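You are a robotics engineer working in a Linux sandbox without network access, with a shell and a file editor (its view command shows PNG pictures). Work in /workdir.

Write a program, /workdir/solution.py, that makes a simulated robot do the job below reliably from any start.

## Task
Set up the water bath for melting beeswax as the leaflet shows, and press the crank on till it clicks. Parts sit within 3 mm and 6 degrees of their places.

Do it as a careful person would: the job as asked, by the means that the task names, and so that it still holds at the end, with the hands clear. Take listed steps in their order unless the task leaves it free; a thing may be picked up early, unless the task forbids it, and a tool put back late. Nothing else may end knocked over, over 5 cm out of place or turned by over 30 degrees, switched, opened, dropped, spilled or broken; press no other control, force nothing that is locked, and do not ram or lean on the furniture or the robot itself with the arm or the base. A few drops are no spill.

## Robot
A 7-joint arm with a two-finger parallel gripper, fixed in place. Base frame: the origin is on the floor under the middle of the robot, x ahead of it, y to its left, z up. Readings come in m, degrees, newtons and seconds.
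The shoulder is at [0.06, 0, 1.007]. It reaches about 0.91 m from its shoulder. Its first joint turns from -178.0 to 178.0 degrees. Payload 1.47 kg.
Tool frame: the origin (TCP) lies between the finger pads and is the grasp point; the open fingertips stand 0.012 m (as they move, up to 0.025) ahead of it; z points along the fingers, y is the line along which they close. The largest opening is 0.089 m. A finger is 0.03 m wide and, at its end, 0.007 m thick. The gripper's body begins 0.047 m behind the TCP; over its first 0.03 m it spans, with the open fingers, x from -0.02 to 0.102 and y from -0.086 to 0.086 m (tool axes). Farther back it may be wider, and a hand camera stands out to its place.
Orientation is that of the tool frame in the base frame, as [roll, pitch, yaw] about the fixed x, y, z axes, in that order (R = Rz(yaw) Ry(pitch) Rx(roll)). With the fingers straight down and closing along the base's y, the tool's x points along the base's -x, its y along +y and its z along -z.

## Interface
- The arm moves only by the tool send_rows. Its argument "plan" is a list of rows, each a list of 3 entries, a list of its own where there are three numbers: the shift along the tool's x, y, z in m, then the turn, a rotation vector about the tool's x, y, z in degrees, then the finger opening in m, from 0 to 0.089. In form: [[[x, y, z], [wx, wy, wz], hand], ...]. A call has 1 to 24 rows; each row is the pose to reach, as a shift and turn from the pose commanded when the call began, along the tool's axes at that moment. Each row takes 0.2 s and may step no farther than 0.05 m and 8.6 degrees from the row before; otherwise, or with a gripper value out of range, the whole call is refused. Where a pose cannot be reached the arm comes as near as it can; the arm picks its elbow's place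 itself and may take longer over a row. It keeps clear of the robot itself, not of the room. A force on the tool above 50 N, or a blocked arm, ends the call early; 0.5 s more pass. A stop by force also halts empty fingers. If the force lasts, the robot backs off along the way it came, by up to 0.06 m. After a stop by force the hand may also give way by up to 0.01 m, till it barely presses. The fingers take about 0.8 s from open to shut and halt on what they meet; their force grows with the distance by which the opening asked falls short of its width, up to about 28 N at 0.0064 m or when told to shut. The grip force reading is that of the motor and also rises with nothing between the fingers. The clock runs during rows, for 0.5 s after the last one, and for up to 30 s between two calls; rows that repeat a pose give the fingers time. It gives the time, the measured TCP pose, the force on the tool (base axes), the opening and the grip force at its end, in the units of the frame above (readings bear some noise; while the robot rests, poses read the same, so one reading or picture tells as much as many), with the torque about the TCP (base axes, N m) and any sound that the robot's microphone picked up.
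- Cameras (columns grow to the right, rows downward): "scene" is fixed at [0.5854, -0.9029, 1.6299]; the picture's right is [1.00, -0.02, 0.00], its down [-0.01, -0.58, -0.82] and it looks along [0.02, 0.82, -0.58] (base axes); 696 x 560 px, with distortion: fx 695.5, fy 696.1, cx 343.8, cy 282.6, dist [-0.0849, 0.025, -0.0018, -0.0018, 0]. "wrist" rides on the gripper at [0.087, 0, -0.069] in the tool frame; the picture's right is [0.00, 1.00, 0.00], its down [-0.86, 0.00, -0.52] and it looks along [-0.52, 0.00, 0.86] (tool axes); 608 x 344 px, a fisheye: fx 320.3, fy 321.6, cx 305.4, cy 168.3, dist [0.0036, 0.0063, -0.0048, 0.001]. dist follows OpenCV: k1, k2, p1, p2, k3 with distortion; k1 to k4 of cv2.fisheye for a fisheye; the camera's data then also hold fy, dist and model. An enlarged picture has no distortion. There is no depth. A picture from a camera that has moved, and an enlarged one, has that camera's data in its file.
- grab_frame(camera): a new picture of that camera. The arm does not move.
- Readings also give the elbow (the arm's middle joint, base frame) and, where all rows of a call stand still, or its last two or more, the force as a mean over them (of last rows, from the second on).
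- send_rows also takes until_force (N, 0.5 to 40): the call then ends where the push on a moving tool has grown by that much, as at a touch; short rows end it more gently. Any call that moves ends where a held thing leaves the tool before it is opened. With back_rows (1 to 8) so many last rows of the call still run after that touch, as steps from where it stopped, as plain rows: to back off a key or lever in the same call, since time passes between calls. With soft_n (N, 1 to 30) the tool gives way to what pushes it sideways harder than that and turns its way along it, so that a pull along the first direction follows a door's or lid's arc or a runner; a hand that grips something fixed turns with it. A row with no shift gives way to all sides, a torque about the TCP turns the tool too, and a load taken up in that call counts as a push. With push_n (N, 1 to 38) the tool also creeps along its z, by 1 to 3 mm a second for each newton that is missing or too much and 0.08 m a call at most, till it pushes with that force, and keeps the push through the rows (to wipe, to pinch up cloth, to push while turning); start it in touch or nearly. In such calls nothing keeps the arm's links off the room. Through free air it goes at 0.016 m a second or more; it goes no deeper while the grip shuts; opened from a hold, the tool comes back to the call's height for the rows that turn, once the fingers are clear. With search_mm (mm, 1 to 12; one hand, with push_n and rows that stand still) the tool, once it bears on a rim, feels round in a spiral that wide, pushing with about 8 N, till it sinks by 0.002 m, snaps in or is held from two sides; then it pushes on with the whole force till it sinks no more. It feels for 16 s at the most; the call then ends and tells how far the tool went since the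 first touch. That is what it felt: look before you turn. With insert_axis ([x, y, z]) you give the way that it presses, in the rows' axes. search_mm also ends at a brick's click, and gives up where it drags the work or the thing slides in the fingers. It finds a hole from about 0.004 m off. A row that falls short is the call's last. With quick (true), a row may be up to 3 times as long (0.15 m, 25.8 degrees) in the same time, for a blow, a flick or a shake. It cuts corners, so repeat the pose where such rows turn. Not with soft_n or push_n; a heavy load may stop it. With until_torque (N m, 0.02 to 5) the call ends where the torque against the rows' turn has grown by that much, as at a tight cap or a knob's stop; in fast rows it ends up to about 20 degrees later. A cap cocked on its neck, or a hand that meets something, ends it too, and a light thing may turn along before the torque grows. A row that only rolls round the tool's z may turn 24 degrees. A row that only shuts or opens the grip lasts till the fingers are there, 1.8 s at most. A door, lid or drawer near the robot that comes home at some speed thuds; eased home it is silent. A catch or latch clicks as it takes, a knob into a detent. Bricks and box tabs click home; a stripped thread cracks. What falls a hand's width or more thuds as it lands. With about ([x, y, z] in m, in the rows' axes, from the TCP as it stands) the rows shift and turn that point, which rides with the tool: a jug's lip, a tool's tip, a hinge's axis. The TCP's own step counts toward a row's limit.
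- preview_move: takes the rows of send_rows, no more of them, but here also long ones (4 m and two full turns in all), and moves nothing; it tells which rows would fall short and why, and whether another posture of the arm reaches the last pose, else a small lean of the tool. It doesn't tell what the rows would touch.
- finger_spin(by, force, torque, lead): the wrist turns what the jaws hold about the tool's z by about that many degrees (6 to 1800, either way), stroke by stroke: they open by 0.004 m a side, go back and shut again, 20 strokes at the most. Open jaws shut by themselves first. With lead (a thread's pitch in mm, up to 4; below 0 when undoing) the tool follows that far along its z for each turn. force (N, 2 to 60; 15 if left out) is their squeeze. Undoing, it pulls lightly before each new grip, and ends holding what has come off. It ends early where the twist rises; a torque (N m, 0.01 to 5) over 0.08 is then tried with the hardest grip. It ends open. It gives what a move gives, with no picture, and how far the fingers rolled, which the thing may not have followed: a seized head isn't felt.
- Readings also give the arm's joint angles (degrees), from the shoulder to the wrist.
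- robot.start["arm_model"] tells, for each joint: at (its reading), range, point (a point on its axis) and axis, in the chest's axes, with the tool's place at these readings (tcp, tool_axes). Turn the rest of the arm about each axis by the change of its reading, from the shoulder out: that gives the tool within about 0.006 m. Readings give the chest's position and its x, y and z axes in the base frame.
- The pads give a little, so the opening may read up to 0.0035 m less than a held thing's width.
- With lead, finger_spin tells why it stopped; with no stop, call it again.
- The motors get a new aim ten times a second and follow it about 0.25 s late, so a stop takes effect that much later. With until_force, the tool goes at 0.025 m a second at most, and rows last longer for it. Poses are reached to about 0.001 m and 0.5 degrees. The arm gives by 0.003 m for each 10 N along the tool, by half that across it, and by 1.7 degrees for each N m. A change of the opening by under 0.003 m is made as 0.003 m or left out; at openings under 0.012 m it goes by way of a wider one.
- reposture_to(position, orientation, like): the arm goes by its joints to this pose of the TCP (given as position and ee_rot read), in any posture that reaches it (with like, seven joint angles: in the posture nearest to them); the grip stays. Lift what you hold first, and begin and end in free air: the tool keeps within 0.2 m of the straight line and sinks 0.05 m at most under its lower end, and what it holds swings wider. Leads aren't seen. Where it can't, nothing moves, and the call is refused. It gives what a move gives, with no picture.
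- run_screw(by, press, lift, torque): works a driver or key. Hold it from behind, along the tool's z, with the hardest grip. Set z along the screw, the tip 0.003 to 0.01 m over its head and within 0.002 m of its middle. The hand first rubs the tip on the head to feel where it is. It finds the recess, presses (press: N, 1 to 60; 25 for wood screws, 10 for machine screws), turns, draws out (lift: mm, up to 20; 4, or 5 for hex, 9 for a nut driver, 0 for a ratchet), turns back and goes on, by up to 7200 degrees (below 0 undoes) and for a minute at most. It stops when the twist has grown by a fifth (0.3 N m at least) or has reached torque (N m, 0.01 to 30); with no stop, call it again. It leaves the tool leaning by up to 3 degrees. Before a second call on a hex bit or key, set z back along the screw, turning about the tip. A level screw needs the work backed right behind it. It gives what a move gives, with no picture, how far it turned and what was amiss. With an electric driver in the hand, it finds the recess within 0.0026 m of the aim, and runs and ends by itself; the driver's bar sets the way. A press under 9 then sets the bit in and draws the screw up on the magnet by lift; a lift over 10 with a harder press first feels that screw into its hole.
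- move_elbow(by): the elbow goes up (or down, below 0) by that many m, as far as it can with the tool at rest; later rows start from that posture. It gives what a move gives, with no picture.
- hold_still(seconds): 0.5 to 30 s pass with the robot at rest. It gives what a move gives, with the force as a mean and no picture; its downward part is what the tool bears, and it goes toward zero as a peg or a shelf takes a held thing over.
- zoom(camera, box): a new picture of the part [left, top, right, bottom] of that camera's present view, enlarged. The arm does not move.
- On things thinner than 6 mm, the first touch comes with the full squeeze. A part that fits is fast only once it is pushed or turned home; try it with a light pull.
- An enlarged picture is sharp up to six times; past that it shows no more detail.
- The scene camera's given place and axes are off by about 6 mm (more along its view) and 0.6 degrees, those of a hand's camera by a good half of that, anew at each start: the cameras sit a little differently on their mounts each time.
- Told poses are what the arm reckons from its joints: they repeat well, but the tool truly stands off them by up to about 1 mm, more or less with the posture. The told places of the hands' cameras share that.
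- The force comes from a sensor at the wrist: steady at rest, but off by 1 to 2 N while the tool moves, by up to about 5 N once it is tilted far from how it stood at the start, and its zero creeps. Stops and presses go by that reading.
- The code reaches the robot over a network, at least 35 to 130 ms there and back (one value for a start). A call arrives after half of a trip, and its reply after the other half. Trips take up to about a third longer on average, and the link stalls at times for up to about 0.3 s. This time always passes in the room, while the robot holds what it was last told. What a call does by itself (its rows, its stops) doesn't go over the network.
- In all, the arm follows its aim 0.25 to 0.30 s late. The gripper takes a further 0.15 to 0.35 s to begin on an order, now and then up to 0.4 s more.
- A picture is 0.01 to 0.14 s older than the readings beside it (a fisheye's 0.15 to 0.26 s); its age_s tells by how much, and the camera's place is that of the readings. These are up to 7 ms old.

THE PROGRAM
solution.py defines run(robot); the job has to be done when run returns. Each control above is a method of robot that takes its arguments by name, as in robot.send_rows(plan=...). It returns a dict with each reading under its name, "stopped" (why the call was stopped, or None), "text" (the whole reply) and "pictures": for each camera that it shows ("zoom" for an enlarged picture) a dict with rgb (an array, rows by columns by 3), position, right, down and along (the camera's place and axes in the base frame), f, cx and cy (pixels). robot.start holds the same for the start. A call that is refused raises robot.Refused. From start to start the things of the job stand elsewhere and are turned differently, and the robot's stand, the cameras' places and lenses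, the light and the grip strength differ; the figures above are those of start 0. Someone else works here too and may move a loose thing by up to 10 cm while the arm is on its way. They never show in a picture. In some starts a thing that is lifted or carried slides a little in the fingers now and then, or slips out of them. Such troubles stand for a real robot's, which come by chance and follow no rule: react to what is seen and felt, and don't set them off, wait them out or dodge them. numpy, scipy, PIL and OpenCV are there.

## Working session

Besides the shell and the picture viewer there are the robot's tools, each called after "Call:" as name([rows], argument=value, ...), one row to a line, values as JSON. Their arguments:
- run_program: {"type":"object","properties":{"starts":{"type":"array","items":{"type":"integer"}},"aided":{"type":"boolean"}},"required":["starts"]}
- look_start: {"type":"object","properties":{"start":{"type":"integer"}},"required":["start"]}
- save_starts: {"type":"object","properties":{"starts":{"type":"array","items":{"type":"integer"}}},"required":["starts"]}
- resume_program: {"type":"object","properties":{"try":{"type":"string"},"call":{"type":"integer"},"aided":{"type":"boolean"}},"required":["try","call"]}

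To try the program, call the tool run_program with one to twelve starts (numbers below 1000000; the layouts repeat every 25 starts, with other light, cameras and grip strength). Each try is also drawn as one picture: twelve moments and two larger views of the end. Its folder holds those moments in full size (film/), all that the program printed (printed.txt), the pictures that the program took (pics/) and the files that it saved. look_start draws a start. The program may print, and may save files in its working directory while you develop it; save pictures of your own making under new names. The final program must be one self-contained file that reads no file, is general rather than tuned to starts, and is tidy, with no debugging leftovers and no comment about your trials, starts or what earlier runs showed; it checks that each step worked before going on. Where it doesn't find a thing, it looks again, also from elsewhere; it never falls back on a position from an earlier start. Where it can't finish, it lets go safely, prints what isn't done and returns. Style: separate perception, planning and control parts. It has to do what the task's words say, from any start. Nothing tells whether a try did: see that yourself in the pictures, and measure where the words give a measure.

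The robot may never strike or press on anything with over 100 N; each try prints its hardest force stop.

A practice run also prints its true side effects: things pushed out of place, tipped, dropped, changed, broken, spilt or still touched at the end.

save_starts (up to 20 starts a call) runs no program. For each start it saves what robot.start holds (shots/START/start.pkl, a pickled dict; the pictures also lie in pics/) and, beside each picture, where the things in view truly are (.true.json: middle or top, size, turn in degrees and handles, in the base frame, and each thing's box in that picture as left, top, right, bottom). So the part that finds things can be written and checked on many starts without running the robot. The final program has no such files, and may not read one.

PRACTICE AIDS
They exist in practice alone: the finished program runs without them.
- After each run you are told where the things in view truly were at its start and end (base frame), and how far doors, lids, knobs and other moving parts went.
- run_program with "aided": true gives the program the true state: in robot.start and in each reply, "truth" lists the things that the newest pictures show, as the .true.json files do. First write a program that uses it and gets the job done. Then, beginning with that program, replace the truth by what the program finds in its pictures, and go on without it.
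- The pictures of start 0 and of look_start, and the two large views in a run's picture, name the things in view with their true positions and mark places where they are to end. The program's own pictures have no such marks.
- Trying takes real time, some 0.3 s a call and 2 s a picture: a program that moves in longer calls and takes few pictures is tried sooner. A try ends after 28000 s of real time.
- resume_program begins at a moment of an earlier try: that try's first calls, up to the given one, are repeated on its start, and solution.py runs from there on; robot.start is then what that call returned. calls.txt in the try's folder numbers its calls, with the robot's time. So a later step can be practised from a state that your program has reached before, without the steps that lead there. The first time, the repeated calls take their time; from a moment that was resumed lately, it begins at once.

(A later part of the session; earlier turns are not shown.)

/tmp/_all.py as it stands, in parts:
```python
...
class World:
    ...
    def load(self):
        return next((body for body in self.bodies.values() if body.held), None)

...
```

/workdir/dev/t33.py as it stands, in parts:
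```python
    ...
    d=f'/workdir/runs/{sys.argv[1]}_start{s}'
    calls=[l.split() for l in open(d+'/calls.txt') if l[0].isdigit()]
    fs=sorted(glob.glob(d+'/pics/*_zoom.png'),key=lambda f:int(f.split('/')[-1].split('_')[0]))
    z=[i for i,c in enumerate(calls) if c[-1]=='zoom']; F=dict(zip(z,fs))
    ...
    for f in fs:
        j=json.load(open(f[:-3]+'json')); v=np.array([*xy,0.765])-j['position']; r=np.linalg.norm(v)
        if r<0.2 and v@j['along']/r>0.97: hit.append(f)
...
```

View /workdir/pics/a.png

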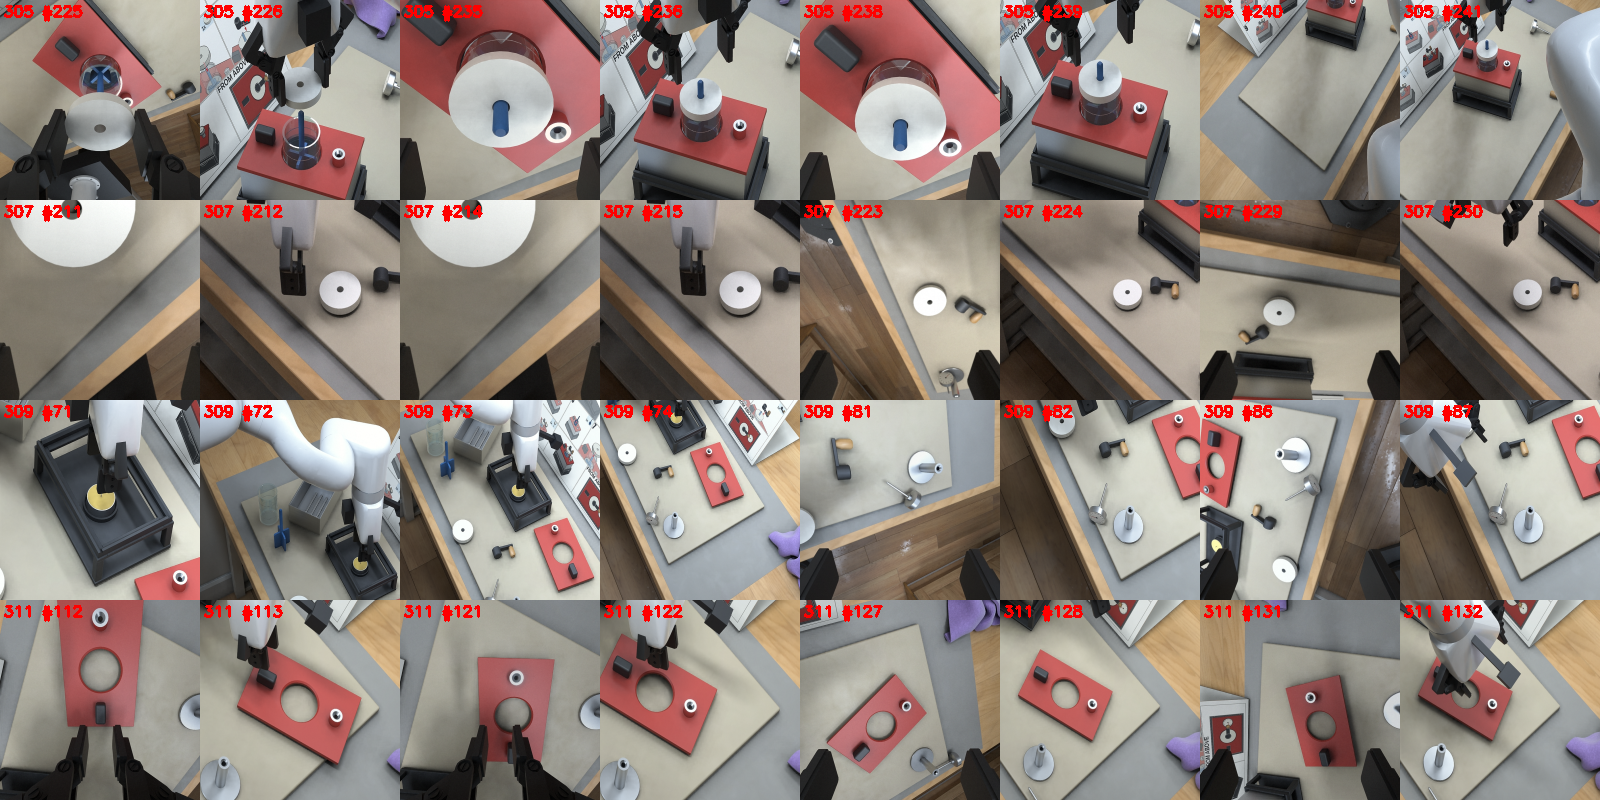

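Call:
run_program(starts=[417,418,420,422,423,406,424,416,421,415])

```text
start 417: the program ran to its end; ended at 450 s after 325 calls; force stops 0; side effects: none; picture: runs/030_start417/film.png
truly, at the start (base frame, m): warmer stand middle [0.718, 0.163, 0.778], turned 93.0 degrees; unlit tea light middle [0.528, 0.117, 0.758], turned -45.0 degrees; oblong water pan middle [0.542, 0.315, 0.778], turned 45.0 degrees; red pan cover middle [0.861, 0.015, 0.766], turned -171.0 degrees; melting beaker middle [0.42, 0.33, 0.793], turned 48.0 degrees; stirring paddle middle [0.418, 0.237, 0.806], turned 134.0 degrees; beaker lid middle [0.558, 0.002, 0.757], turned 32.0 degrees; dial thermometer middle [0.731, -0.093, 0.768], turned -46.0 degrees; stirring crank middle [0.511, 0.044, 0.754], turned 46.0 degrees; beige prep board middle [0.651, 0.142, 0.745], turned -45.0 degrees
truly, at the end (base frame, m): warmer stand middle [0.718, 0.163, 0.778], turned 93.0 degrees; oblong water pan middle [0.719, 0.164, 0.824], turned 94.0 degrees; red pan cover middle [0.72, 0.163, 0.861], turned -86.0 degrees; melting beaker middle [0.72, 0.164, 0.847], turned 10.0 degrees; stirring paddle middle [0.719, 0.162, 0.865], turned -177.0 degrees; beaker lid middle [0.719, 0.163, 0.891], turned -128.0 degrees; dial thermometer middle [0.723, 0.107, 0.856], turned -159.0 degrees; stirring crank middle [0.72, 0.144, 0.924], turned -86.0 degrees; beige prep board middle [0.651, 0.142, 0.745], turned -45.0 degrees; thermometer holder middle [0.761, -0.116, 0.778], turned -45.0 degrees; water bath leaflet middle [0.856, 0.347, 0.873], turned -45.0 degrees

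start 418: the program ran to its end; ended at 488 s after 354 calls; force stops 0; side effects: none; picture: runs/030_start418/film.png
truly, at the start (base frame, m): warmer stand middle [0.646, 0.189, 0.778], turned -65.0 degrees; unlit tea light middle [0.457, 0.117, 0.758], turned -45.0 degrees; oblong water pan middle [0.513, 0.298, 0.778], turned -139.0 degrees; red pan cover middle [0.785, 0.054, 0.766], turned 24.0 degrees; melting beaker middle [0.282, 0.281, 0.793], turned 97.0 degrees; stirring paddle middle [0.426, 0.186, 0.806], turned 150.0 degrees; beaker lid middle [0.465, 0.021, 0.756], turned 43.0 degrees; dial thermometer middle [0.736, -0.12, 0.772], turned -96.0 degrees; stirring crank middle [0.586, -0.015, 0.76], turned 38.0 degrees; beige prep board middle [0.581, 0.142, 0.745], turned -45.0 degrees; thermometer holder middle [0.69, -0.116, 0.778], turned -45.0 degrees
truly, at the end (base frame, m): warmer stand middle [0.646, 0.189, 0.778], turned -65.0 degrees; oblong water pan middle [0.645, 0.188, 0.824], turned 115.0 degrees; red pan cover middle [0.646, 0.189, 0.861], turned 115.0 degrees; melting beaker middle [0.646, 0.188, 0.847], turned 65.0 degrees; stirring paddle middle [0.646, 0.188, 0.865], turned -65.0 degrees; beaker lid middle [0.646, 0.188, 0.891], turned 126.0 degrees; dial thermometer middle [0.622, 0.241, 0.856], turned -55.0 degrees; stirring crank middle [0.639, 0.204, 0.924], turned 115.0 degrees; beige prep board middle [0.581, 0.142, 0.745], turned -45.0 degrees; water bath leaflet middle [0.786, 0.347, 0.873], turned -45.0 degrees; thermometer holder middle [0.69, -0.116, 0.778], turned -45.0 degrees

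start 420: the program ran to its end; ended at 501 s after 352 calls; force stops 0; side effects: none; picture: runs/030_start420/film.png
truly, at the start (base frame, m): warmer stand middle [0.424, 0.565, 0.778], turned -66.0 degrees; unlit tea light middle [0.325, 0.395, 0.758], turned -1.0 degrees; oblong water pan middle [0.198, 0.62, 0.778], turned -173.0 degrees; red pan cover middle [0.607, 0.563, 0.766], turned -106.0 degrees; melting beaker middle [0.086, 0.509, 0.793], turned -110.0 degrees; stirring paddle middle [0.283, 0.48, 0.806], turned 107.0 degrees; beaker lid middle [0.394, 0.368, 0.758], turned 76.0 degrees; dial thermometer middle [0.569, 0.415, 0.768], turned -142.0 degrees; stirring crank middle [0.327, 0.331, 0.754], turned 126.0 degrees; beige prep board middle [0.396, 0.5, 0.745], turned -1.0 degrees
truly, at the end (base frame, m): warmer stand middle [0.424, 0.565, 0.778], turned -66.0 degrees; oblong water pan middle [0.424, 0.566, 0.824], turned -66.0 degrees; red pan cover middle [0.425, 0.566, 0.861], turned -66.0 degrees; melting beaker middle [0.425, 0.566, 0.847], turned -124.0 degrees; stirring paddle middle [0.426, 0.566, 0.865], turned -157.0 degrees; beaker lid middle [0.425, 0.565, 0.891], turned 75.0 degrees; dial thermometer middle [0.448, 0.514, 0.856], turned -152.0 degrees; stirring crank middle [0.433, 0.549, 0.924], turned -66.0 degrees; beige prep board middle [0.397, 0.5, 0.745], turned -1.0 degrees; thermometer holder middle [0.655, 0.392, 0.778], turned -1.0 degrees; water bath leaflet middle [0.41, 0.801, 0.873], turned 0.0 degrees

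start 422: the program ran to its end; ended at 591 s after 395 calls; force stops 0; side effects: none; picture: runs/030_start422/film.png
truly, at the start (base frame, m): warmer stand middle [0.678, 0.269, 0.778], turned -134.0 degrees; unlit tea light middle [0.528, 0.259, 0.758], turned -45.0 degrees; oblong water pan middle [0.518, 0.451, 0.778], turned 155.0 degrees; red pan cover middle [0.884, 0.174, 0.766], turned -50.0 degrees; melting beaker middle [0.359, 0.427, 0.793], turned -69.0 degrees; stirring paddle middle [0.445, 0.322, 0.806], turned -114.0 degrees; beaker lid middle [0.585, 0.161, 0.758], turned 164.0 degrees; dial thermometer middle [0.736, -0.045, 0.755], turned 156.0 degrees; stirring crank middle [0.69, 0.106, 0.76], turned -137.0 degrees
truly, at the end (base frame, m): warmer stand middle [0.678, 0.269, 0.778], turned -134.0 degrees; oblong water pan middle [0.678, 0.269, 0.824], turned 46.0 degrees; red pan cover middle [0.678, 0.268, 0.861], turned -134.0 degrees; melting beaker middle [0.678, 0.269, 0.847], turned -100.0 degrees; stirring paddle middle [0.679, 0.27, 0.865], turned -42.0 degrees; beaker lid middle [0.679, 0.27, 0.891], turned 40.0 degrees; dial thermometer middle [0.639, 0.227, 0.856], turned -174.0 degrees; stirring crank middle [0.666, 0.257, 0.924], turned -134.0 degrees; beige prep board middle [0.651, 0.284, 0.745], turned -45.0 degrees; thermometer holder middle [0.761, 0.025, 0.778], turned -45.0 degrees; water bath leaflet middle [0.856, 0.489, 0.873], turned -45.0 degrees

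start 423: the program ran to its end; ended at 487 s after 336 calls; force stops 0; side effects: none; picture: runs/030_start423/film.png
truly, at the start (base frame, m): warmer stand middle [0.57, 0.262, 0.778], turned 114.0 degrees; unlit tea light middle [0.439, 0.21, 0.758], turned -46.0 degrees; oblong water pan middle [0.457, 0.407, 0.778], turned 44.0 degrees; red pan cover middle [0.821, 0.089, 0.766], turned 40.0 degrees; melting beaker middle [0.276, 0.332, 0.793], turned 57.0 degrees; stirring paddle middle [0.382, 0.306, 0.806], turned 10.0 degrees; beaker lid middle [0.467, 0.129, 0.758], turned 96.0 degrees; dial thermometer middle [0.694, -0.027, 0.768], turned 64.0 degrees; stirring crank middle [0.316, 0.256, 0.755], turned -157.0 degrees; beige prep board middle [0.563, 0.232, 0.745], turned -46.0 degrees
truly, at the end (base frame, m): warmer stand middle [0.57, 0.262, 0.778], turned 114.0 degrees; oblong water pan middle [0.57, 0.263, 0.824], turned 115.0 degrees; red pan cover middle [0.571, 0.264, 0.861], turned -65.0 degrees; melting beaker middle [0.571, 0.265, 0.847], turned 23.0 degrees; stirring paddle middle [0.57, 0.264, 0.865], turned -65.0 degrees; beaker lid middle [0.571, 0.265, 0.891], turned 122.0 degrees; dial thermometer middle [0.595, 0.213, 0.856], turned -146.0 degrees; stirring crank middle [0.578, 0.248, 0.924], turned -65.0 degrees; beige prep board middle [0.563, 0.232, 0.745], turned -46.0 degrees; thermometer holder middle [0.668, -0.028, 0.778], turned -46.0 degrees; water bath leaflet middle [0.786, 0.418, 0.873], turned -45.0 degrees

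start 406: the program ran to its end; ended at 2214 s after 1282 calls; force stops 0; side effects: none; picture: runs/030_start406/film.png
truly, at the start (base frame, m): warmer stand middle [0.721, 0.143, 0.778], turned -50.0 degrees; unlit tea light middle [0.536, 0.171, 0.758], turned 81.0 degrees; oblong water pan middle [0.584, 0.351, 0.778], turned 44.0 degrees; red pan cover middle [0.911, 0.036, 0.766], turned 145.0 degrees; melting beaker middle [0.491, 0.406, 0.793], turned 22.0 degrees; stirring paddle middle [0.704, 0.321, 0.806], turned 137.0 degrees; beaker lid middle [0.607, 0.046, 0.758], turned 18.0 degrees; dial thermometer middle [0.833, -0.102, 0.768], turned 10.0 degrees; stirring crank middle [0.698, 0.013, 0.765], turned -46.0 degrees
truly, at the end (base frame, m): warmer stand middle [0.721, 0.143, 0.778], turned -50.0 degrees; oblong water pan middle [0.72, 0.143, 0.824], turned -50.0 degrees; red pan cover middle [0.721, 0.143, 0.861], turned 129.0 degrees; melting beaker middle [0.719, 0.143, 0.847], turned -24.0 degrees; stirring paddle middle [0.719, 0.143, 0.865], turned 128.0 degrees; beaker lid middle [0.72, 0.143, 0.891], turned 77.0 degrees; dial thermometer middle [1.052, -0.185, 0.75], turned 173.0 degrees; stirring crank middle [0.705, 0.132, 0.924], turned -141.0 degrees
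Stopped, as the thermometer isn't to be seen. Not done: putting in the thermometer; pointing the crank as the leaflet shows.

start 424: the program ran to its end; ended at 672 s after 445 calls; force stops 0; side effects: none; picture: runs/030_start424/film.png
truly, at the start (base frame, m): warmer stand middle [0.58, -0.391, 0.778], turned 16.0 degrees; unlit tea light middle [0.401, -0.316, 0.758], turned -124.0 degrees; oblong water pan middle [0.584, -0.183, 0.778], turned 151.0 degrees; red pan cover middle [0.576, -0.603, 0.766], turned 0.0 degrees; melting beaker middle [0.435, -0.12, 0.793], turned -103.0 degrees; stirring paddle middle [0.406, -0.255, 0.806], turned -90.0 degrees; beaker lid middle [0.364, -0.409, 0.758], turned -67.0 degrees; dial thermometer middle [0.358, -0.741, 0.773], turned -29.0 degrees; stirring crank middle [0.387, -0.568, 0.76], turned 11.0 degrees
truly, at the end (base frame, m): warmer stand middle [0.58, -0.391, 0.778], turned 16.0 degrees; oblong water pan middle [0.58, -0.391, 0.824], turned -164.0 degrees; red pan cover middle [0.58, -0.393, 0.861], turned -164.0 degrees; melting beaker middle [0.58, -0.392, 0.847], turned -115.0 degrees; stirring paddle middle [0.581, -0.392, 0.865], turned 16.0 degrees; beaker lid middle [0.581, -0.392, 0.891], turned -47.0 degrees; dial thermometer middle [0.525, -0.408, 0.856], turned 21.0 degrees; stirring crank middle [0.563, -0.397, 0.924], turned -164.0 degrees; beige prep board middle [0.511, -0.41, 0.745], turned -90.0 degrees; water bath leaflet middle [0.801, -0.41, 0.873], turned -90.0 degrees; thermometer holder middle [0.406, -0.67, 0.778], turned -90.0 degrees

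start 416: the program ran to its end; ended at 722 s after 456 calls; force stops 0; side effects: none; picture: runs/030_start416/film.png
truly, at the start (base frame, m): warmer stand middle [0.688, 0.177, 0.778], turned -46.0 degrees; unlit tea light middle [0.527, 0.12, 0.758], turned -46.0 degrees; oblong water pan middle [0.542, 0.338, 0.778], turned -123.0 degrees; red pan cover middle [0.847, 0.011, 0.766], turned -145.0 degrees; melting beaker middle [0.355, 0.255, 0.793], turned 69.0 degrees; stirring paddle middle [0.484, 0.209, 0.806], turned 29.0 degrees; beaker lid middle [0.568, 0.012, 0.758], turned -20.0 degrees; dial thermometer middle [0.83, -0.092, 0.788], turned -117.0 degrees; stirring crank middle [0.681, 0.042, 0.76], turned 154.0 degrees; beige prep board middle [0.652, 0.142, 0.745], turned -46.0 degrees; water bath leaflet middle [0.856, 0.347, 0.873], turned -45.0 degrees
truly, at the end (base frame, m): warmer stand middle [0.688, 0.177, 0.778], turned -46.0 degrees; oblong water pan middle [0.689, 0.177, 0.824], turned 134.0 degrees; red pan cover middle [0.688, 0.177, 0.861], turned 134.0 degrees; melting beaker middle [0.688, 0.177, 0.847], turned 34.0 degrees; stirring paddle middle [0.689, 0.177, 0.865], turned 134.0 degrees; beaker lid middle [0.688, 0.177, 0.891], turned -11.0 degrees; dial thermometer middle [0.649, 0.219, 0.856], turned -19.0 degrees; stirring crank middle [0.676, 0.19, 0.924], turned 134.0 degrees; beige prep board middle [0.652, 0.142, 0.745], turned -46.0 degrees; thermometer holder middle [0.756, -0.118, 0.778], turned -46.0 degrees; water bath leaflet middle [0.856, 0.347, 0.873], turned -45.0 degrees

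start 421: the program ran to its end; ended at 604 s after 401 calls; force stops 0; side effects: none; picture: runs/030_start421/film.png
truly, at the start (base frame, m): warmer stand middle [0.62, 0.083, 0.778], turned -80.0 degrees; unlit tea light middle [0.534, 0.241, 0.758], turned 18.0 degrees; oblong water pan middle [0.65, 0.288, 0.778], turned 88.0 degrees; red pan cover middle [0.691, -0.19, 0.766], turned -13.0 degrees; melting beaker middle [0.495, 0.47, 0.767], turned -7.0 degrees; stirring paddle middle [0.503, 0.311, 0.806], turned -52.0 degrees; beaker lid middle [0.452, 0.025, 0.758], turned -72.0 degrees; dial thermometer middle [0.547, -0.142, 0.768], turned 112.0 degrees; stirring crank middle [0.731, 0.093, 0.76], turned -125.0 degrees; thermometer holder middle [0.505, -0.187, 0.778], turned -90.0 degrees
truly, at the end (base frame, m): warmer stand middle [0.62, 0.083, 0.778], turned -80.0 degrees; oblong water pan middle [0.621, 0.082, 0.824], turned -80.0 degrees; red pan cover middle [0.62, 0.082, 0.861], turned 100.0 degrees; melting beaker middle [0.621, 0.082, 0.847], turned -109.0 degrees; stirring paddle middle [0.621, 0.083, 0.865], turned -170.0 degrees; beaker lid middle [0.621, 0.083, 0.891], turned -63.0 degrees; dial thermometer middle [0.611, 0.138, 0.856], turned 6.0 degrees; stirring crank middle [0.618, 0.101, 0.924], turned 100.0 degrees; beige prep board middle [0.61, 0.073, 0.745], turned -90.0 degrees; thermometer holder middle [0.505, -0.187, 0.778], turned -90.0 degrees; water bath leaflet middle [0.901, 0.09, 0.873], turned -90.0 degrees

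start 415: the program ran to its end; ended at 540 s after 379 calls; force stops 0; side effects: none; picture: runs/030_start415/film.png
truly, at the start (base frame, m): warmer stand middle [0.693, 0.269, 0.778], turned -117.0 degrees; unlit tea light middle [0.52, 0.188, 0.758], turned -46.0 degrees; oblong water pan middle [0.574, 0.405, 0.778], turned 42.0 degrees; red pan cover middle [0.863, 0.137, 0.766], turned -39.0 degrees; melting beaker middle [0.394, 0.383, 0.793], turned -123.0 degrees; stirring paddle middle [0.453, 0.273, 0.806], turned -120.0 degrees; beaker lid middle [0.556, 0.077, 0.758], turned 33.0 degrees; dial thermometer middle [0.751, -0.012, 0.768], turned 82.0 degrees; stirring crank middle [0.69, 0.079, 0.76], turned -128.0 degrees
truly, at the end (base frame, m): warmer stand middle [0.693, 0.269, 0.778], turned -117.0 degrees; oblong water pan middle [0.694, 0.269, 0.824], turned 63.0 degrees; red pan cover middle [0.693, 0.269, 0.861], turned -117.0 degrees; melting beaker middle [0.693, 0.27, 0.847], turned -158.0 degrees; stirring paddle middle [0.693, 0.27, 0.865], turned 62.0 degrees; beaker lid middle [0.694, 0.27, 0.891], turned 18.0 degrees; dial thermometer middle [0.668, 0.219, 0.856], turned -158.0 degrees; stirring crank middle [0.685, 0.254, 0.924], turned -118.0 degrees; beige prep board middle [0.644, 0.21, 0.745], turned -46.0 degrees; water bath leaflet middle [0.856, 0.418, 0.873], turned -45.0 degrees; thermometer holder middle [0.749, -0.05, 0.778], turned -46.0 degrees
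```

View /workdir/runs/030_start406/film.png

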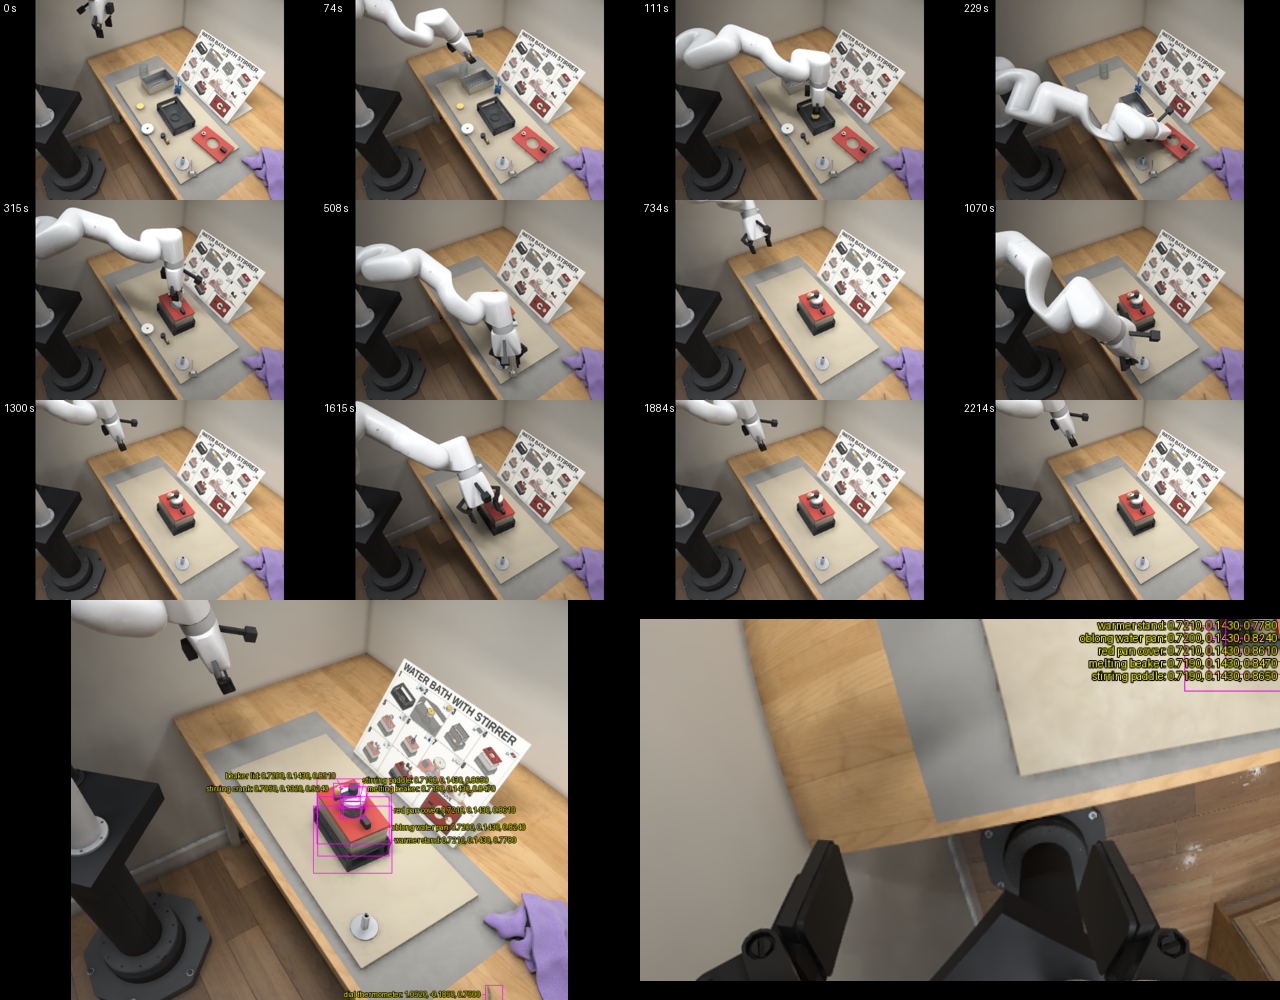

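```bash
cd /workdir; cat > dev/sheet.py <<'EOF'
import cv2,glob,sys,json,numpy as np
# sheet.py RUN first_call last_call [size] [cols] [wrist|scene]
d='/workdir/runs/'+sys.argv[1]; a,b=map(int,sys.argv[2:4]); size=int(sys.argv[4]) if len(sys.argv)>4 else 200; cols=int(sys.argv[5]) if len(sys.argv)>5 else 8
calls=[l.split() for l in open(d+'/calls.txt') if l[0].isdigit()]
fs=sorted(glob.glob(d+'/pics/*_zoom.png'),key=lambda f:int(f.split('/')[-1].split('_')[0]))
z=[(int(x[0]),x[1]) for x in calls if x[-1]=='zoom']; ims=[]
p0=json.load(open(fs[0][:-3]+'json'))['position']
for (c,t),f in zip(z,fs):
    if a<=c<=b:
        scene=json.load(open(f[:-3]+'json'))['position']==p0
        if len(sys.argv)>6 and (sys.argv[6]=='scene')!=scene: continue
        im=cv2.resize(cv2.imread(f),(size,size),interpolation=cv2.INTER_AREA); cv2.putText(im,f'#{c} {float(t):.0f}s',(3,16),0,0.5,(0,0,255),2); ims.append(im)
while len(ims)%cols: ims.append(0*ims[0])
cv2.imwrite('/workdir/pics/a.png',np.vstack([np.hstack(ims[i:i+cols]) for i in range(0,len(ims),cols)])); print(len(ims))
EOF
python3 dev/sheet.py 030_start406 1 170 200 8 scene
```

```text
48
```

View /workdir/pics/a.png

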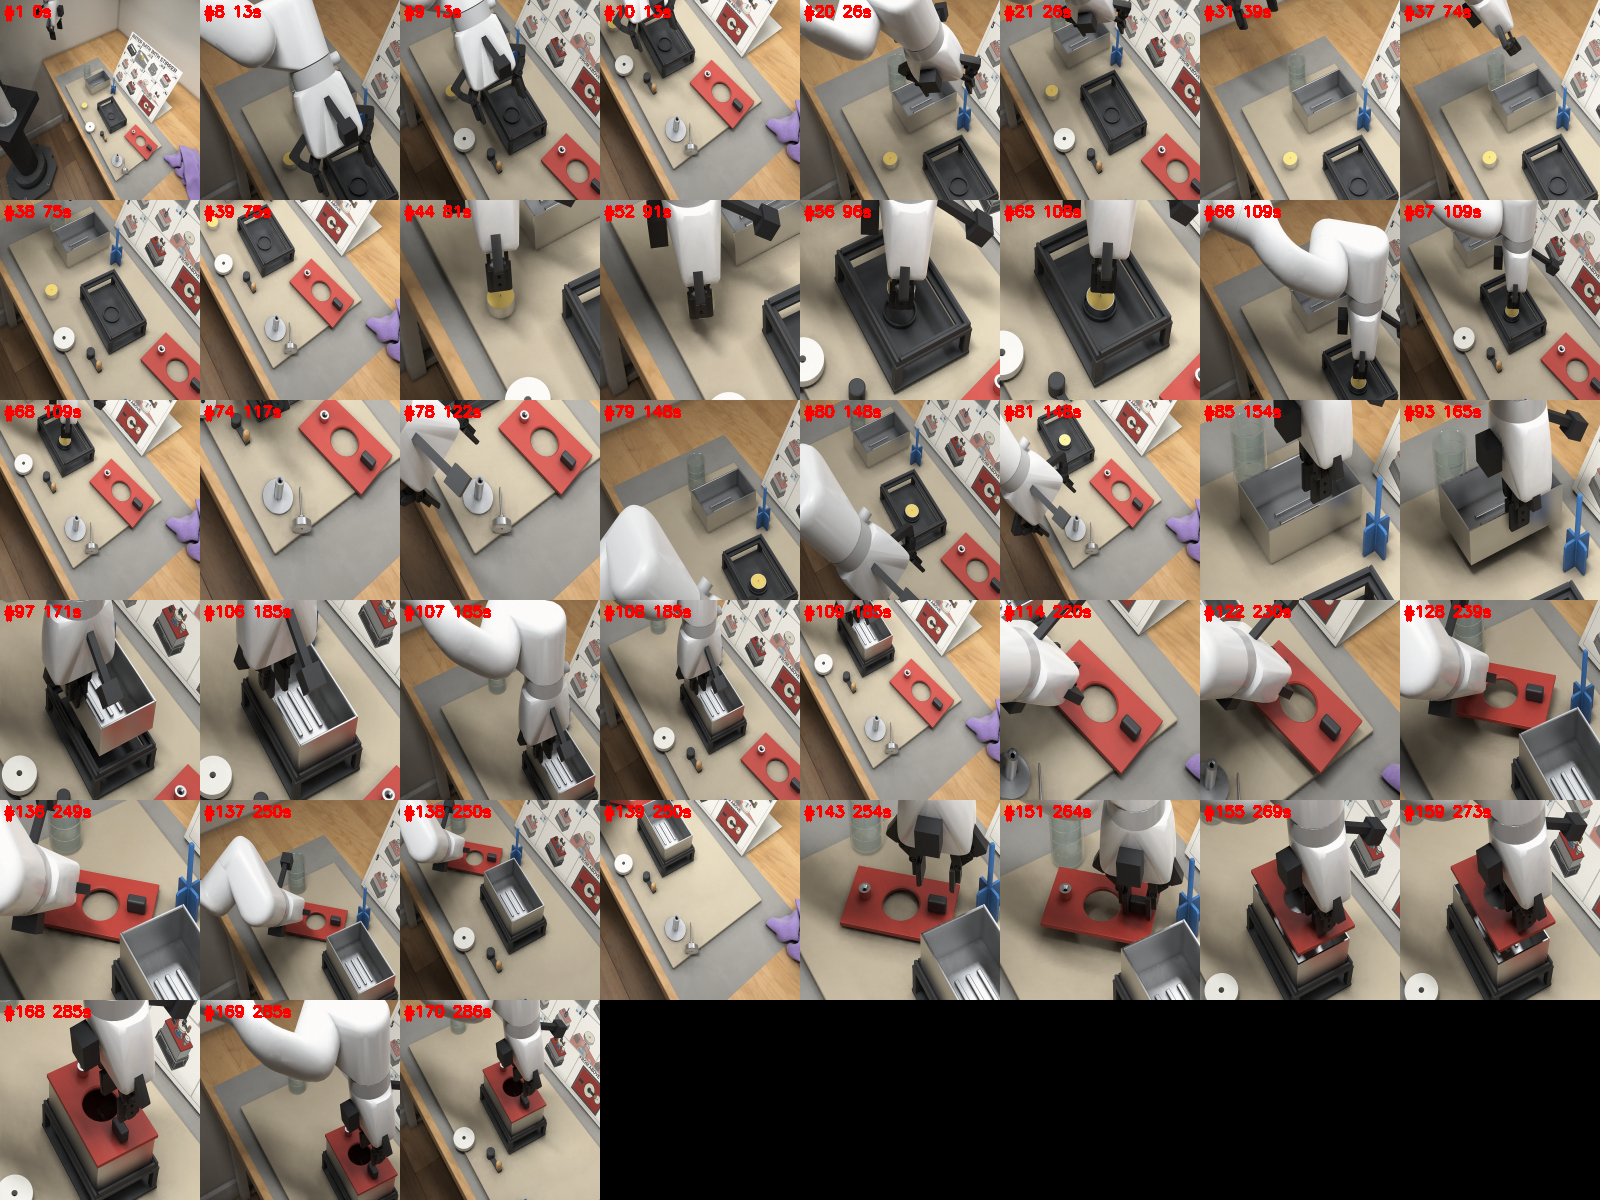

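```bash
cd /workdir && awk '$2>490 && $2<540' runs/030_start406/calls.txt | tr '\n' ';'; a=$(awk '$2>495{print $1; exit}' runs/030_start406/calls.txt); python3 dev/sheet.py 030_start406 $a $((a+26)) 330 4
```

```text
312 507.7 s send_rows;313 508.9 s move_elbow;314 510.1 s hold_still;315 510.2 s zoom;316 510.3 s zoom;317 511.6 s send_rows;318 513.6 s send_rows;319 515.7 s send_rows;320 517.5 s send_rows;321 519.1 s send_rows;322 520.3 s hold_still;323 520.5 s zoom;324 520.6 s zoom;325 523.0 s send_rows;326 525.1 s hold_still;327 526.7 s send_rows;328 530.5 s send_rows;329 531.8 s hold_still;330 531.9 s zoom;331 532.0 s zoom;332 535.4 s send_rows;333 536.7 s hold_still;334 536.8 s zoom;335 536.9 s zoom;8
```

View /workdir/pics/a.png

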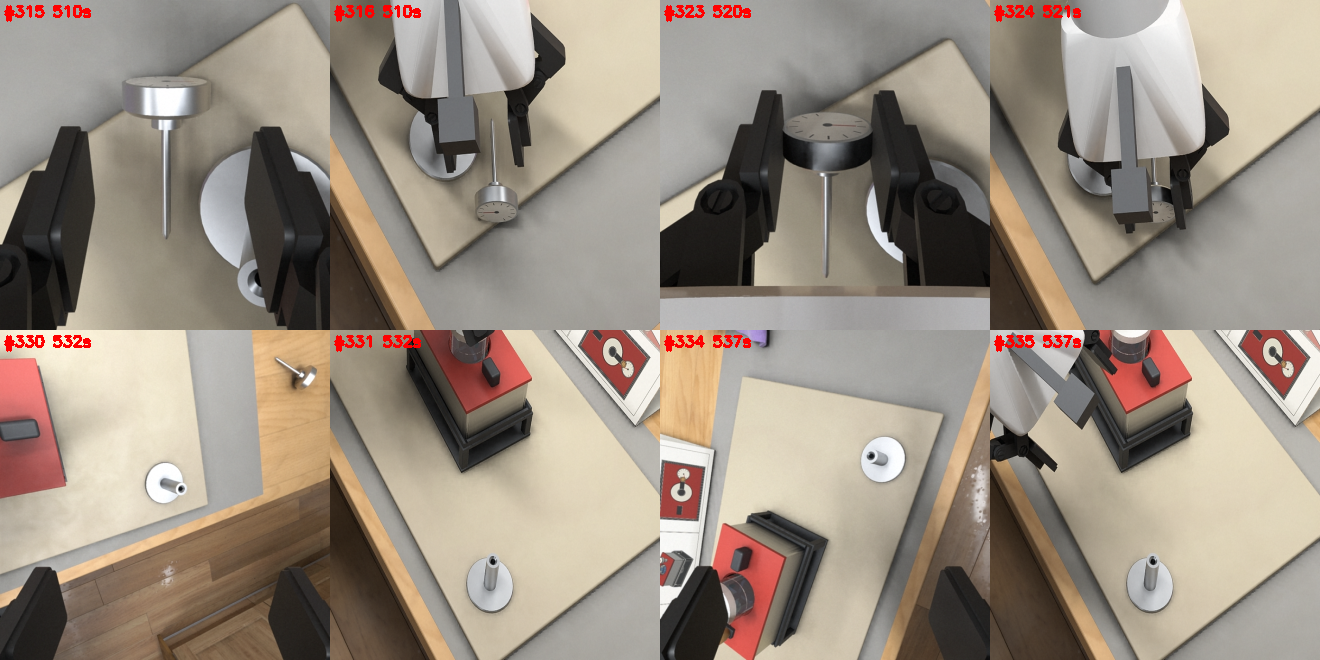

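```bash
cd /workdir && md5sum solution.py dev/final_029.py && wc -l src/*.py && ls && cat src/c_parts.py
```

```text
9063d139dacbcf236031d747855ec111  solution.py
9063d139dacbcf236031d747855ec111  dev/final_029.py
   162 src/a_geometry.py
   193 src/b_shape.py
   208 src/c_parts.py
   322 src/d_fit.py
   247 src/e_scan.py
   346 src/f_world.py
   186 src/g_plan.py
   256 src/h_grasp.py
   123 src/i_arm.py
   245 src/j_observe.py
   358 src/k_job.py
  2646 total
__pycache__
build.sh
dev
pics
runs
shots
show.py
solution.py
src
start0
# ======================================================================
# Shapes: the things, where they belong, and the hand
# ======================================================================

def ring_of(radius, z, count=8, x=0.0):
    return [(x + radius * np.cos(a), radius * np.sin(a), z) for a in np.arange(count) * 2 * np.pi / count]


def grid_of(xs, ys, z):
    return [(x, y, z) for x in xs for y in ys]


def board_shape():
    corners = [(i * (330 - inset), j * (160 - inset), z) for i in (1, -1) for j in (1, -1)
               for inset, z in ((0.2, 0), (0.2, 8.5), (2.5, 10))]
    return Shape([hull(corners)], [rectangle(329.8, 159.8, 8.5, spacing=10.0)])


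def leaflet_shape():
    sheet = [(210, 0, 3), (210, 146, 261), (-210, 146, 261), (-210, 0, 3)]
    return Shape([hull(sheet + [(210, 193, 0), (-210, 193, 0)])], [loop(sheet, spacing=10.0)])


def stand_shape():
    solids = [block((-87.7, 87.7), (-57.7, 57.7), (0, 5.8)), turned([(23.5, 6), (23.5, 11)], bore=bore(20)),
              block((-87, 87), (-57, 57), (41, 45), block((-72, 72), (-42, 42), (0, 99))),
              block((-85, 85), (-55, 55), (45, 55), block((-80, 80), (-50, 50), (0, 99)))]
    solids += [block((i * 77, i * 87), (j * 47, j * 57), (6, 41)) for i in (1, -1) for j in (1, -1)]
    edges = [rectangle(87.7, 57.7, 5.7, 0.6), rectangle(87, 57, 45, 0.6), rectangle(87, 57, 41.2, 0.5),
             rectangle(72, 42, 45, 0.5), rectangle(72, 42, 41.2, 0.5), rectangle(85, 55, 54.8),
             rectangle(82, 52, 54.8, 0.5), circle(23.5, 11, 0.7), circle(20, 11, 0.7)]
    return Shape(solids, edges, spots={"dark": grid_of((-60, -30, 30, 60), (-25, 25), 6)})


def tealight_shape():
    return Shape([turned([(19, 0), (19, 16)])], [circle(18.25, 16), circle(19, 0.5, 0.5)],
                 [flank([(19, 1), (19, 15)], 0.7)], {"yellow": ring_of(10, 16), "plain": ring_of(10, 0)},
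                 facing={"yellow": Z, "plain": -Z})


def pan_shape():
    walls = block((-78, 78), (-48, 48), (0, 55), block((-75, 75), (-45, 45), (3, 99)))
    edges = [rectangle(78, 48, 55), rectangle(75, 45, 55), rectangle(78, 48, 0.2, 0.3), uprights(78, 48, 0, 55, 0.6)]
    edges += [line((-35, y, 7), (35, y, 7), 0.3, 4.0) for y in (-20, -14, -3, 3, 14, 20)]
    trivet = block((-35, 35), (-20, 20), (0, 7))
    return Shape([walls, trivet], edges, spots={"plain": grid_of((-50, 0, 50), (-25, 25), 50)})


SOCKET_X = 57


def cover_shape():
    knob = [(-57 + i * x, j * y, z) for i in (1, -1) for j in (1, -1)
            for x, y, z in ((11.5, 4.5, 11), (14, 4.5, 13.5), (11.5, 7, 13.5),
                            (14, 4.5, 28.5), (11.5, 7, 28.5), (11.5, 4.5, 31))]
    solids = [block((-81, 81), (-51, 51), (6, 11), bore(28)), block((-74, 74), (-44, 44), (0, 6), bore(28)),
              hull(knob), turned([(9, 11), (9, 23)], SOCKET_X, bore(2.6, SOCKET_X))]
    edges = [rectangle(81, 51, 10.9), rectangle(81, 51, 6.1, 0.4), circle(30, 11), circle(28, 8.7),
             circle(9.1, 23, 1, SOCKET_X), circle(5.5, 23, 1, SOCKET_X)]
    edges += [rectangle(12.6, 6.3, 30.2, 0.7, -57, 2.0), rectangle(13, 6.2, 12, 0.7, -57, 2.0)]
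    edges += [line((x, y, 14), (x, y, 28), 0.5) for x in (-69.8, -44.2) for y in (6.4, -6.4)]
    spots = {"red": grid_of((-65, -25, 25, 65), (-40, 40), 11), "dark": grid_of((-57, -65, -49), (0,), 26)}
    return Shape(solids, edges, spots=spots)


def beaker_shape():
    edges = [circle(27, 85), circle(24, 85, 0.6), circle(27, 0.6, 0.4), circle(24, 4.5, 0.4)]
    edges += [circle(27.1, z, 0.5) for z in (25, 45, 65)]
    return Shape([turned([(27, 0), (27, 85)], bore=turned([(24, 4), (24, 99)]))], edges,
                 [flank([(27, 2), (27, 83)])], {"plain": [(0, 0, z) for z in (10, 25, 40)]}, clear=True)


def paddle_shape():
    shaft = [(4, 0), (4, 109), (2.5, 112)]
    blade = np.vstack([line((5, y, 45), (19, y, 45)) for y in (2, -2)]
                      + [line((22, y, 4), (22, y, 42), 0.7) for y in (2, -2)])
    edges = [np.c_[blade[:, :3] @ about(Z, a).T, blade[:, 3:6] @ about(Z, a).T, blade[:, 6]] for a in (0, 90, 180, 270)]
    solids = [turned(shaft), block((-22, 22), (-2, 2), (0, 45)), block((-2, 2), (-22, 22), (0, 45))]
    return Shape(solids, edges + [circle(2.5, 112)], [flank([(3.9, 46), (3.9, 109), (2.5, 112)])],
                 {"blue": [(0, 0, z) for z in (15, 30, 45, 70, 95)]})


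def lid_shape():
    solids = [turned([(28.5, 6), (28.5, 16)], bore=bore(4.6)), turned([(21, 0), (23, 6)], bore=bore(4.6))]
    return Shape(solids, [circle(28.5, 16), circle(4.6, 16), circle(28.5, 5.9, 0.5)],
                 [flank([(28.5, 6), (28.5, 16)], 0.6)], {"white": ring_of(16, 16)})


HUB_TOP = 0.0198


def crank_shape():
    hub, handle = [(11, 0), (11, 18), (9.5, 19.8)], [(5, 5), (7.5, 13), (7.5, 26), (4.9, 29)]
    solids = [turned(hub, bore=turned([(4.3, -9), (4.3, 15)])), block((8, 45.8), (-5.8, 5.8), (0.2, 4.8)),
              turned(handle, 40)]
    edges = [circle(11, 0), circle(9.5, 19.8, 0.5), circle(11, 18), circle(4.9, 29, 1, 40), circle(7.5, 26, 0.3, 40)]
    edges += [line((11, y, z), (45, y, z)) for y in (5.7, -5.7) for z in (0.3, 4.7)]
    edges += [line((45.7, -5, z), (45.7, 5, z)) for z in (0.3, 4.7)]
    return Shape(solids, edges, [flank(hub), flank(handle, 1, 40)],
                 {"dark": ring_of(4, 10, 4), "wood": [(40, 0, 16), (40, 0, 22)]})


def thermometer_shape():
    stem, neck, dial = [(0.6, 0), (2, 4), (2, 47.5)], [(5, 47.5), (5, 54)], [(16, 54), (17.5, 55.8), (17.5, 66)]
    edges = [circle(17.5, 66), circle(16.1, 66), circle(17.5, 55.8, 0.7), circle(5, 47.5, 0.4)]
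    return Shape([turned(stem), turned(neck), turned(dial)], edges, [flank(stem, 0.6), flank(neck, 0.6), flank(dial)],
                 {"plain": ring_of(8, 61, 4)})


def holder_shape():
    foot, post = [(30, 0), (30, 2.8), (29, 4)], [(8, 4), (8, 55)]
    return Shape([turned(foot), turned(post, bore=bore(2.6))],
                 [circle(30, 2.7, 0.5), circle(29, 4), circle(8, 55), circle(4.9, 55)], [flank(post)],
                 {"plain": ring_of(20, 4)})


SHAPES = {"board": board_shape(), "leaflet": leaflet_shape(), "stand": stand_shape(), "tealight": tealight_shape(),
          "pan": pan_shape(), "cover": cover_shape(), "beaker": beaker_shape(), "paddle": paddle_shape(),
          "lid": lid_shape(), "crank": crank_shape(), "thermometer": thermometer_shape(), "holder": holder_shape()}

FENCE_SHAPE = Shape([block((-450, 450), (-220, 220), (0, 130))], clear=True)

# After how many degrees about its own z a thing looks the same again; 0 for round ones.
SYMMETRY = {"board": 180, "leaflet": 360, "stand": 180, "tealight": 0, "pan": 180, "cover": 360, "beaker": 0,
            "paddle": 90, "lid": 0, "crank": 360, "thermometer": 0, "holder": 0}

# Where a part belongs: on which thing, where on it, at which turns (None for any), how deep it goes
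# in and how far it may be set off that place to centre the bath on the stand (all mm and degrees).
Seat = collections.namedtuple("Seat", "parent x z turns depth play")
SEATS = {"tealight": Seat("stand", 0, 6.5, None, 4.5, 0),
         "pan": Seat("stand", 0, 45.5, (0, 180), 9.5, 0),
         "cover": Seat("pan", 0, 49.5, (0, 180), 6.0, 0.4),
         "beaker": Seat("cover", 0, -41.6, None, 52.6, 0.5),
         "paddle": Seat("beaker", 0, 4.9, (0, 90, 180, 270), 80.1, 0.9),
         "lid": Seat("beaker", 0, 79.2, None, 37.7, 0.4),
         "crank": Seat("paddle", 0, 100.3, (0, 90, 180, 270), 11.7, 0),
         "thermometer": Seat("cover", SOCKET_X, -22.8, None, 45.8, 0.5)}

# Where the pads may pinch a part: along an upright line at (x, y) from low to high, closing along
# the azimuth on that width (mm and degrees), and what speaks against it.
Hold = collections.namedtuple("Hold", "x y low high azimuth width cost")
HUB_HOLDS = [Hold(0, 0, 2, 18, azimuth, 22, abs(azimuth - 90) / 200) for azimuth in range(45, 136, 15)]
HOLDS = {"tealight": [Hold(0, 0, 3, 16, 90, 38, 0)],
         "pan": [Hold(x, y, 28, 55, 90, 3, abs(x) / 80) for x in (0, -25, 25) for y in (46.5, -46.5)]
                + [Hold(x, 0, 28, 55, 0, 3, 0.8) for x in (76.5, -76.5)],
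         "cover": [Hold(-57, 0, 13, 30, 0, 28, 0), Hold(-57, 0, 13, 30, 90, 14, 0.2)]
                  + [Hold(SOCKET_X, 0, 12, 23, azimuth, 18, 1.0 + abs(azimuth) / 60) for azimuth in range(-60, 91, 30)],
         "beaker": [Hold(0, 0, 60, 85, 90, 54, 0)],
         "paddle": [Hold(0, 0, 86, 109, azimuth, 8, 0) for azimuth in range(0, 180, 15)],
         "lid": [Hold(0, 0, 6, 16, 90, 57, 0)],
         "crank": HUB_HOLDS + [Hold(18.25, 0, 9, 23, azimuth, 58.5, 0.8) for azimuth in (0, -6, 6)]
                  + [Hold(0, 0, 6, 18, azimuth, 22, 0.8) for azimuth in (0, -15, 15)],
         "thermometer": [Hold(0, 0, 56, 66, 90, 35, 0), Hold(0, 0, 18, 45, 90, 4, 1.0)]}

OPEN = 0.089
LINK_RADIUS, LINK_SHADOW = 0.062, 0.085
WRIST_CAMERA = frame(about(Y, -31.1) @ about(Z, 90), (0.087, 0.0, -0.069))


def fingertip(opening):
    """How far the fingertips stand ahead of the TCP; the fingers swing on links 55 mm long."""
    return np.sqrt(0.055 ** 2 - (opening / 2 - 0.009) ** 2) - 0.03


@functools.lru_cache(maxsize=None)
def finger_shape(opening):
    half, tip = opening / 2 / MM, fingertip(opening) / MM
    solids = []
    for side in (1, -1):
        outline = [(x, side * (half + y), tip + z) for y in (0.2, 7)
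                   for x, z in ((16, -39), (16, -3), (13, 0), (-13, 0), (-16, -3), (-16, -39))]
        solids += [hull(outline), block((-10, 10), (side * (half + 7), side * (half + 14)), (tip - 45, tip - 16))]
    return Shape(solids)


CAMERA_SHAPE = Shape([block((66, 104), (-14, 14), (-92, -52)),
                      hull([(x, y, z + dz) for x, z in ((30, -124), (75, -92)) for y in (6, -6) for dz in (7, -7)])])


@functools.lru_cache(maxsize=None)
def palm_shape(opening):
    """The hand behind the fingers: links, body and the box on its back."""
    half, tip = opening / 2 / MM, fingertip(opening) / MM
    solids = [hull([(i * x, j * 52, z) for x, z in ((20, -47), (38, -145)) for i in (1, -1) for j in (1, -1)]),
              block((-58, -30), (-15, 15), (-125, -85)), turned([(48, -200), (48, -145)])]
    for side in (1, -1):
        inner = [(half + 4, tip - 42), (half + 12, tip - 39), (half + 18, tip - 46), (26, -80), (14, -76)]
        outer = [(half + 12, tip - 42), (half + 32, tip - 57), (min(half + 53, 87), tip - 72),
                 (min(half + 53, 87), -86), (45, -95), (half + 8, tip - 52)]
        for outline, width in ((inner, 16), (outer, 10)):
            solids.append(hull([(x, side * y, z) for y, z in outline for x in (width, -width)]))
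    return Shape(solids)


@functools.lru_cache(maxsize=None)
def hand_shape(opening):
    """The whole hand, with those edges of the fingers that the wrist camera sees against the background."""
    half, tip = opening / 2 / MM, fingertip(opening) / MM
    edges = []
    for side in (1, -1):
        pad = side * (half + 0.2)
        edges += [line((-14.5, pad, tip - 33), (-14.5, pad, tip - 5), 1.0, 1.0),
                  line((-11, pad, tip - 0.85), (9, pad, tip - 0.85), 1.0, 1.0),
                  line((14.5, side * (half + 2.5), tip - 0.5), (14.5, side * (half + 6), tip - 0.5), 1.0, 0.3),
                  line((16, side * (half + 7.05), tip - 14), (16, side * (half + 7.05), tip - 4), 1.0, 0.7)]
    return Shape(finger_shape(opening).solids + palm_shape(opening).solids, edges)
```

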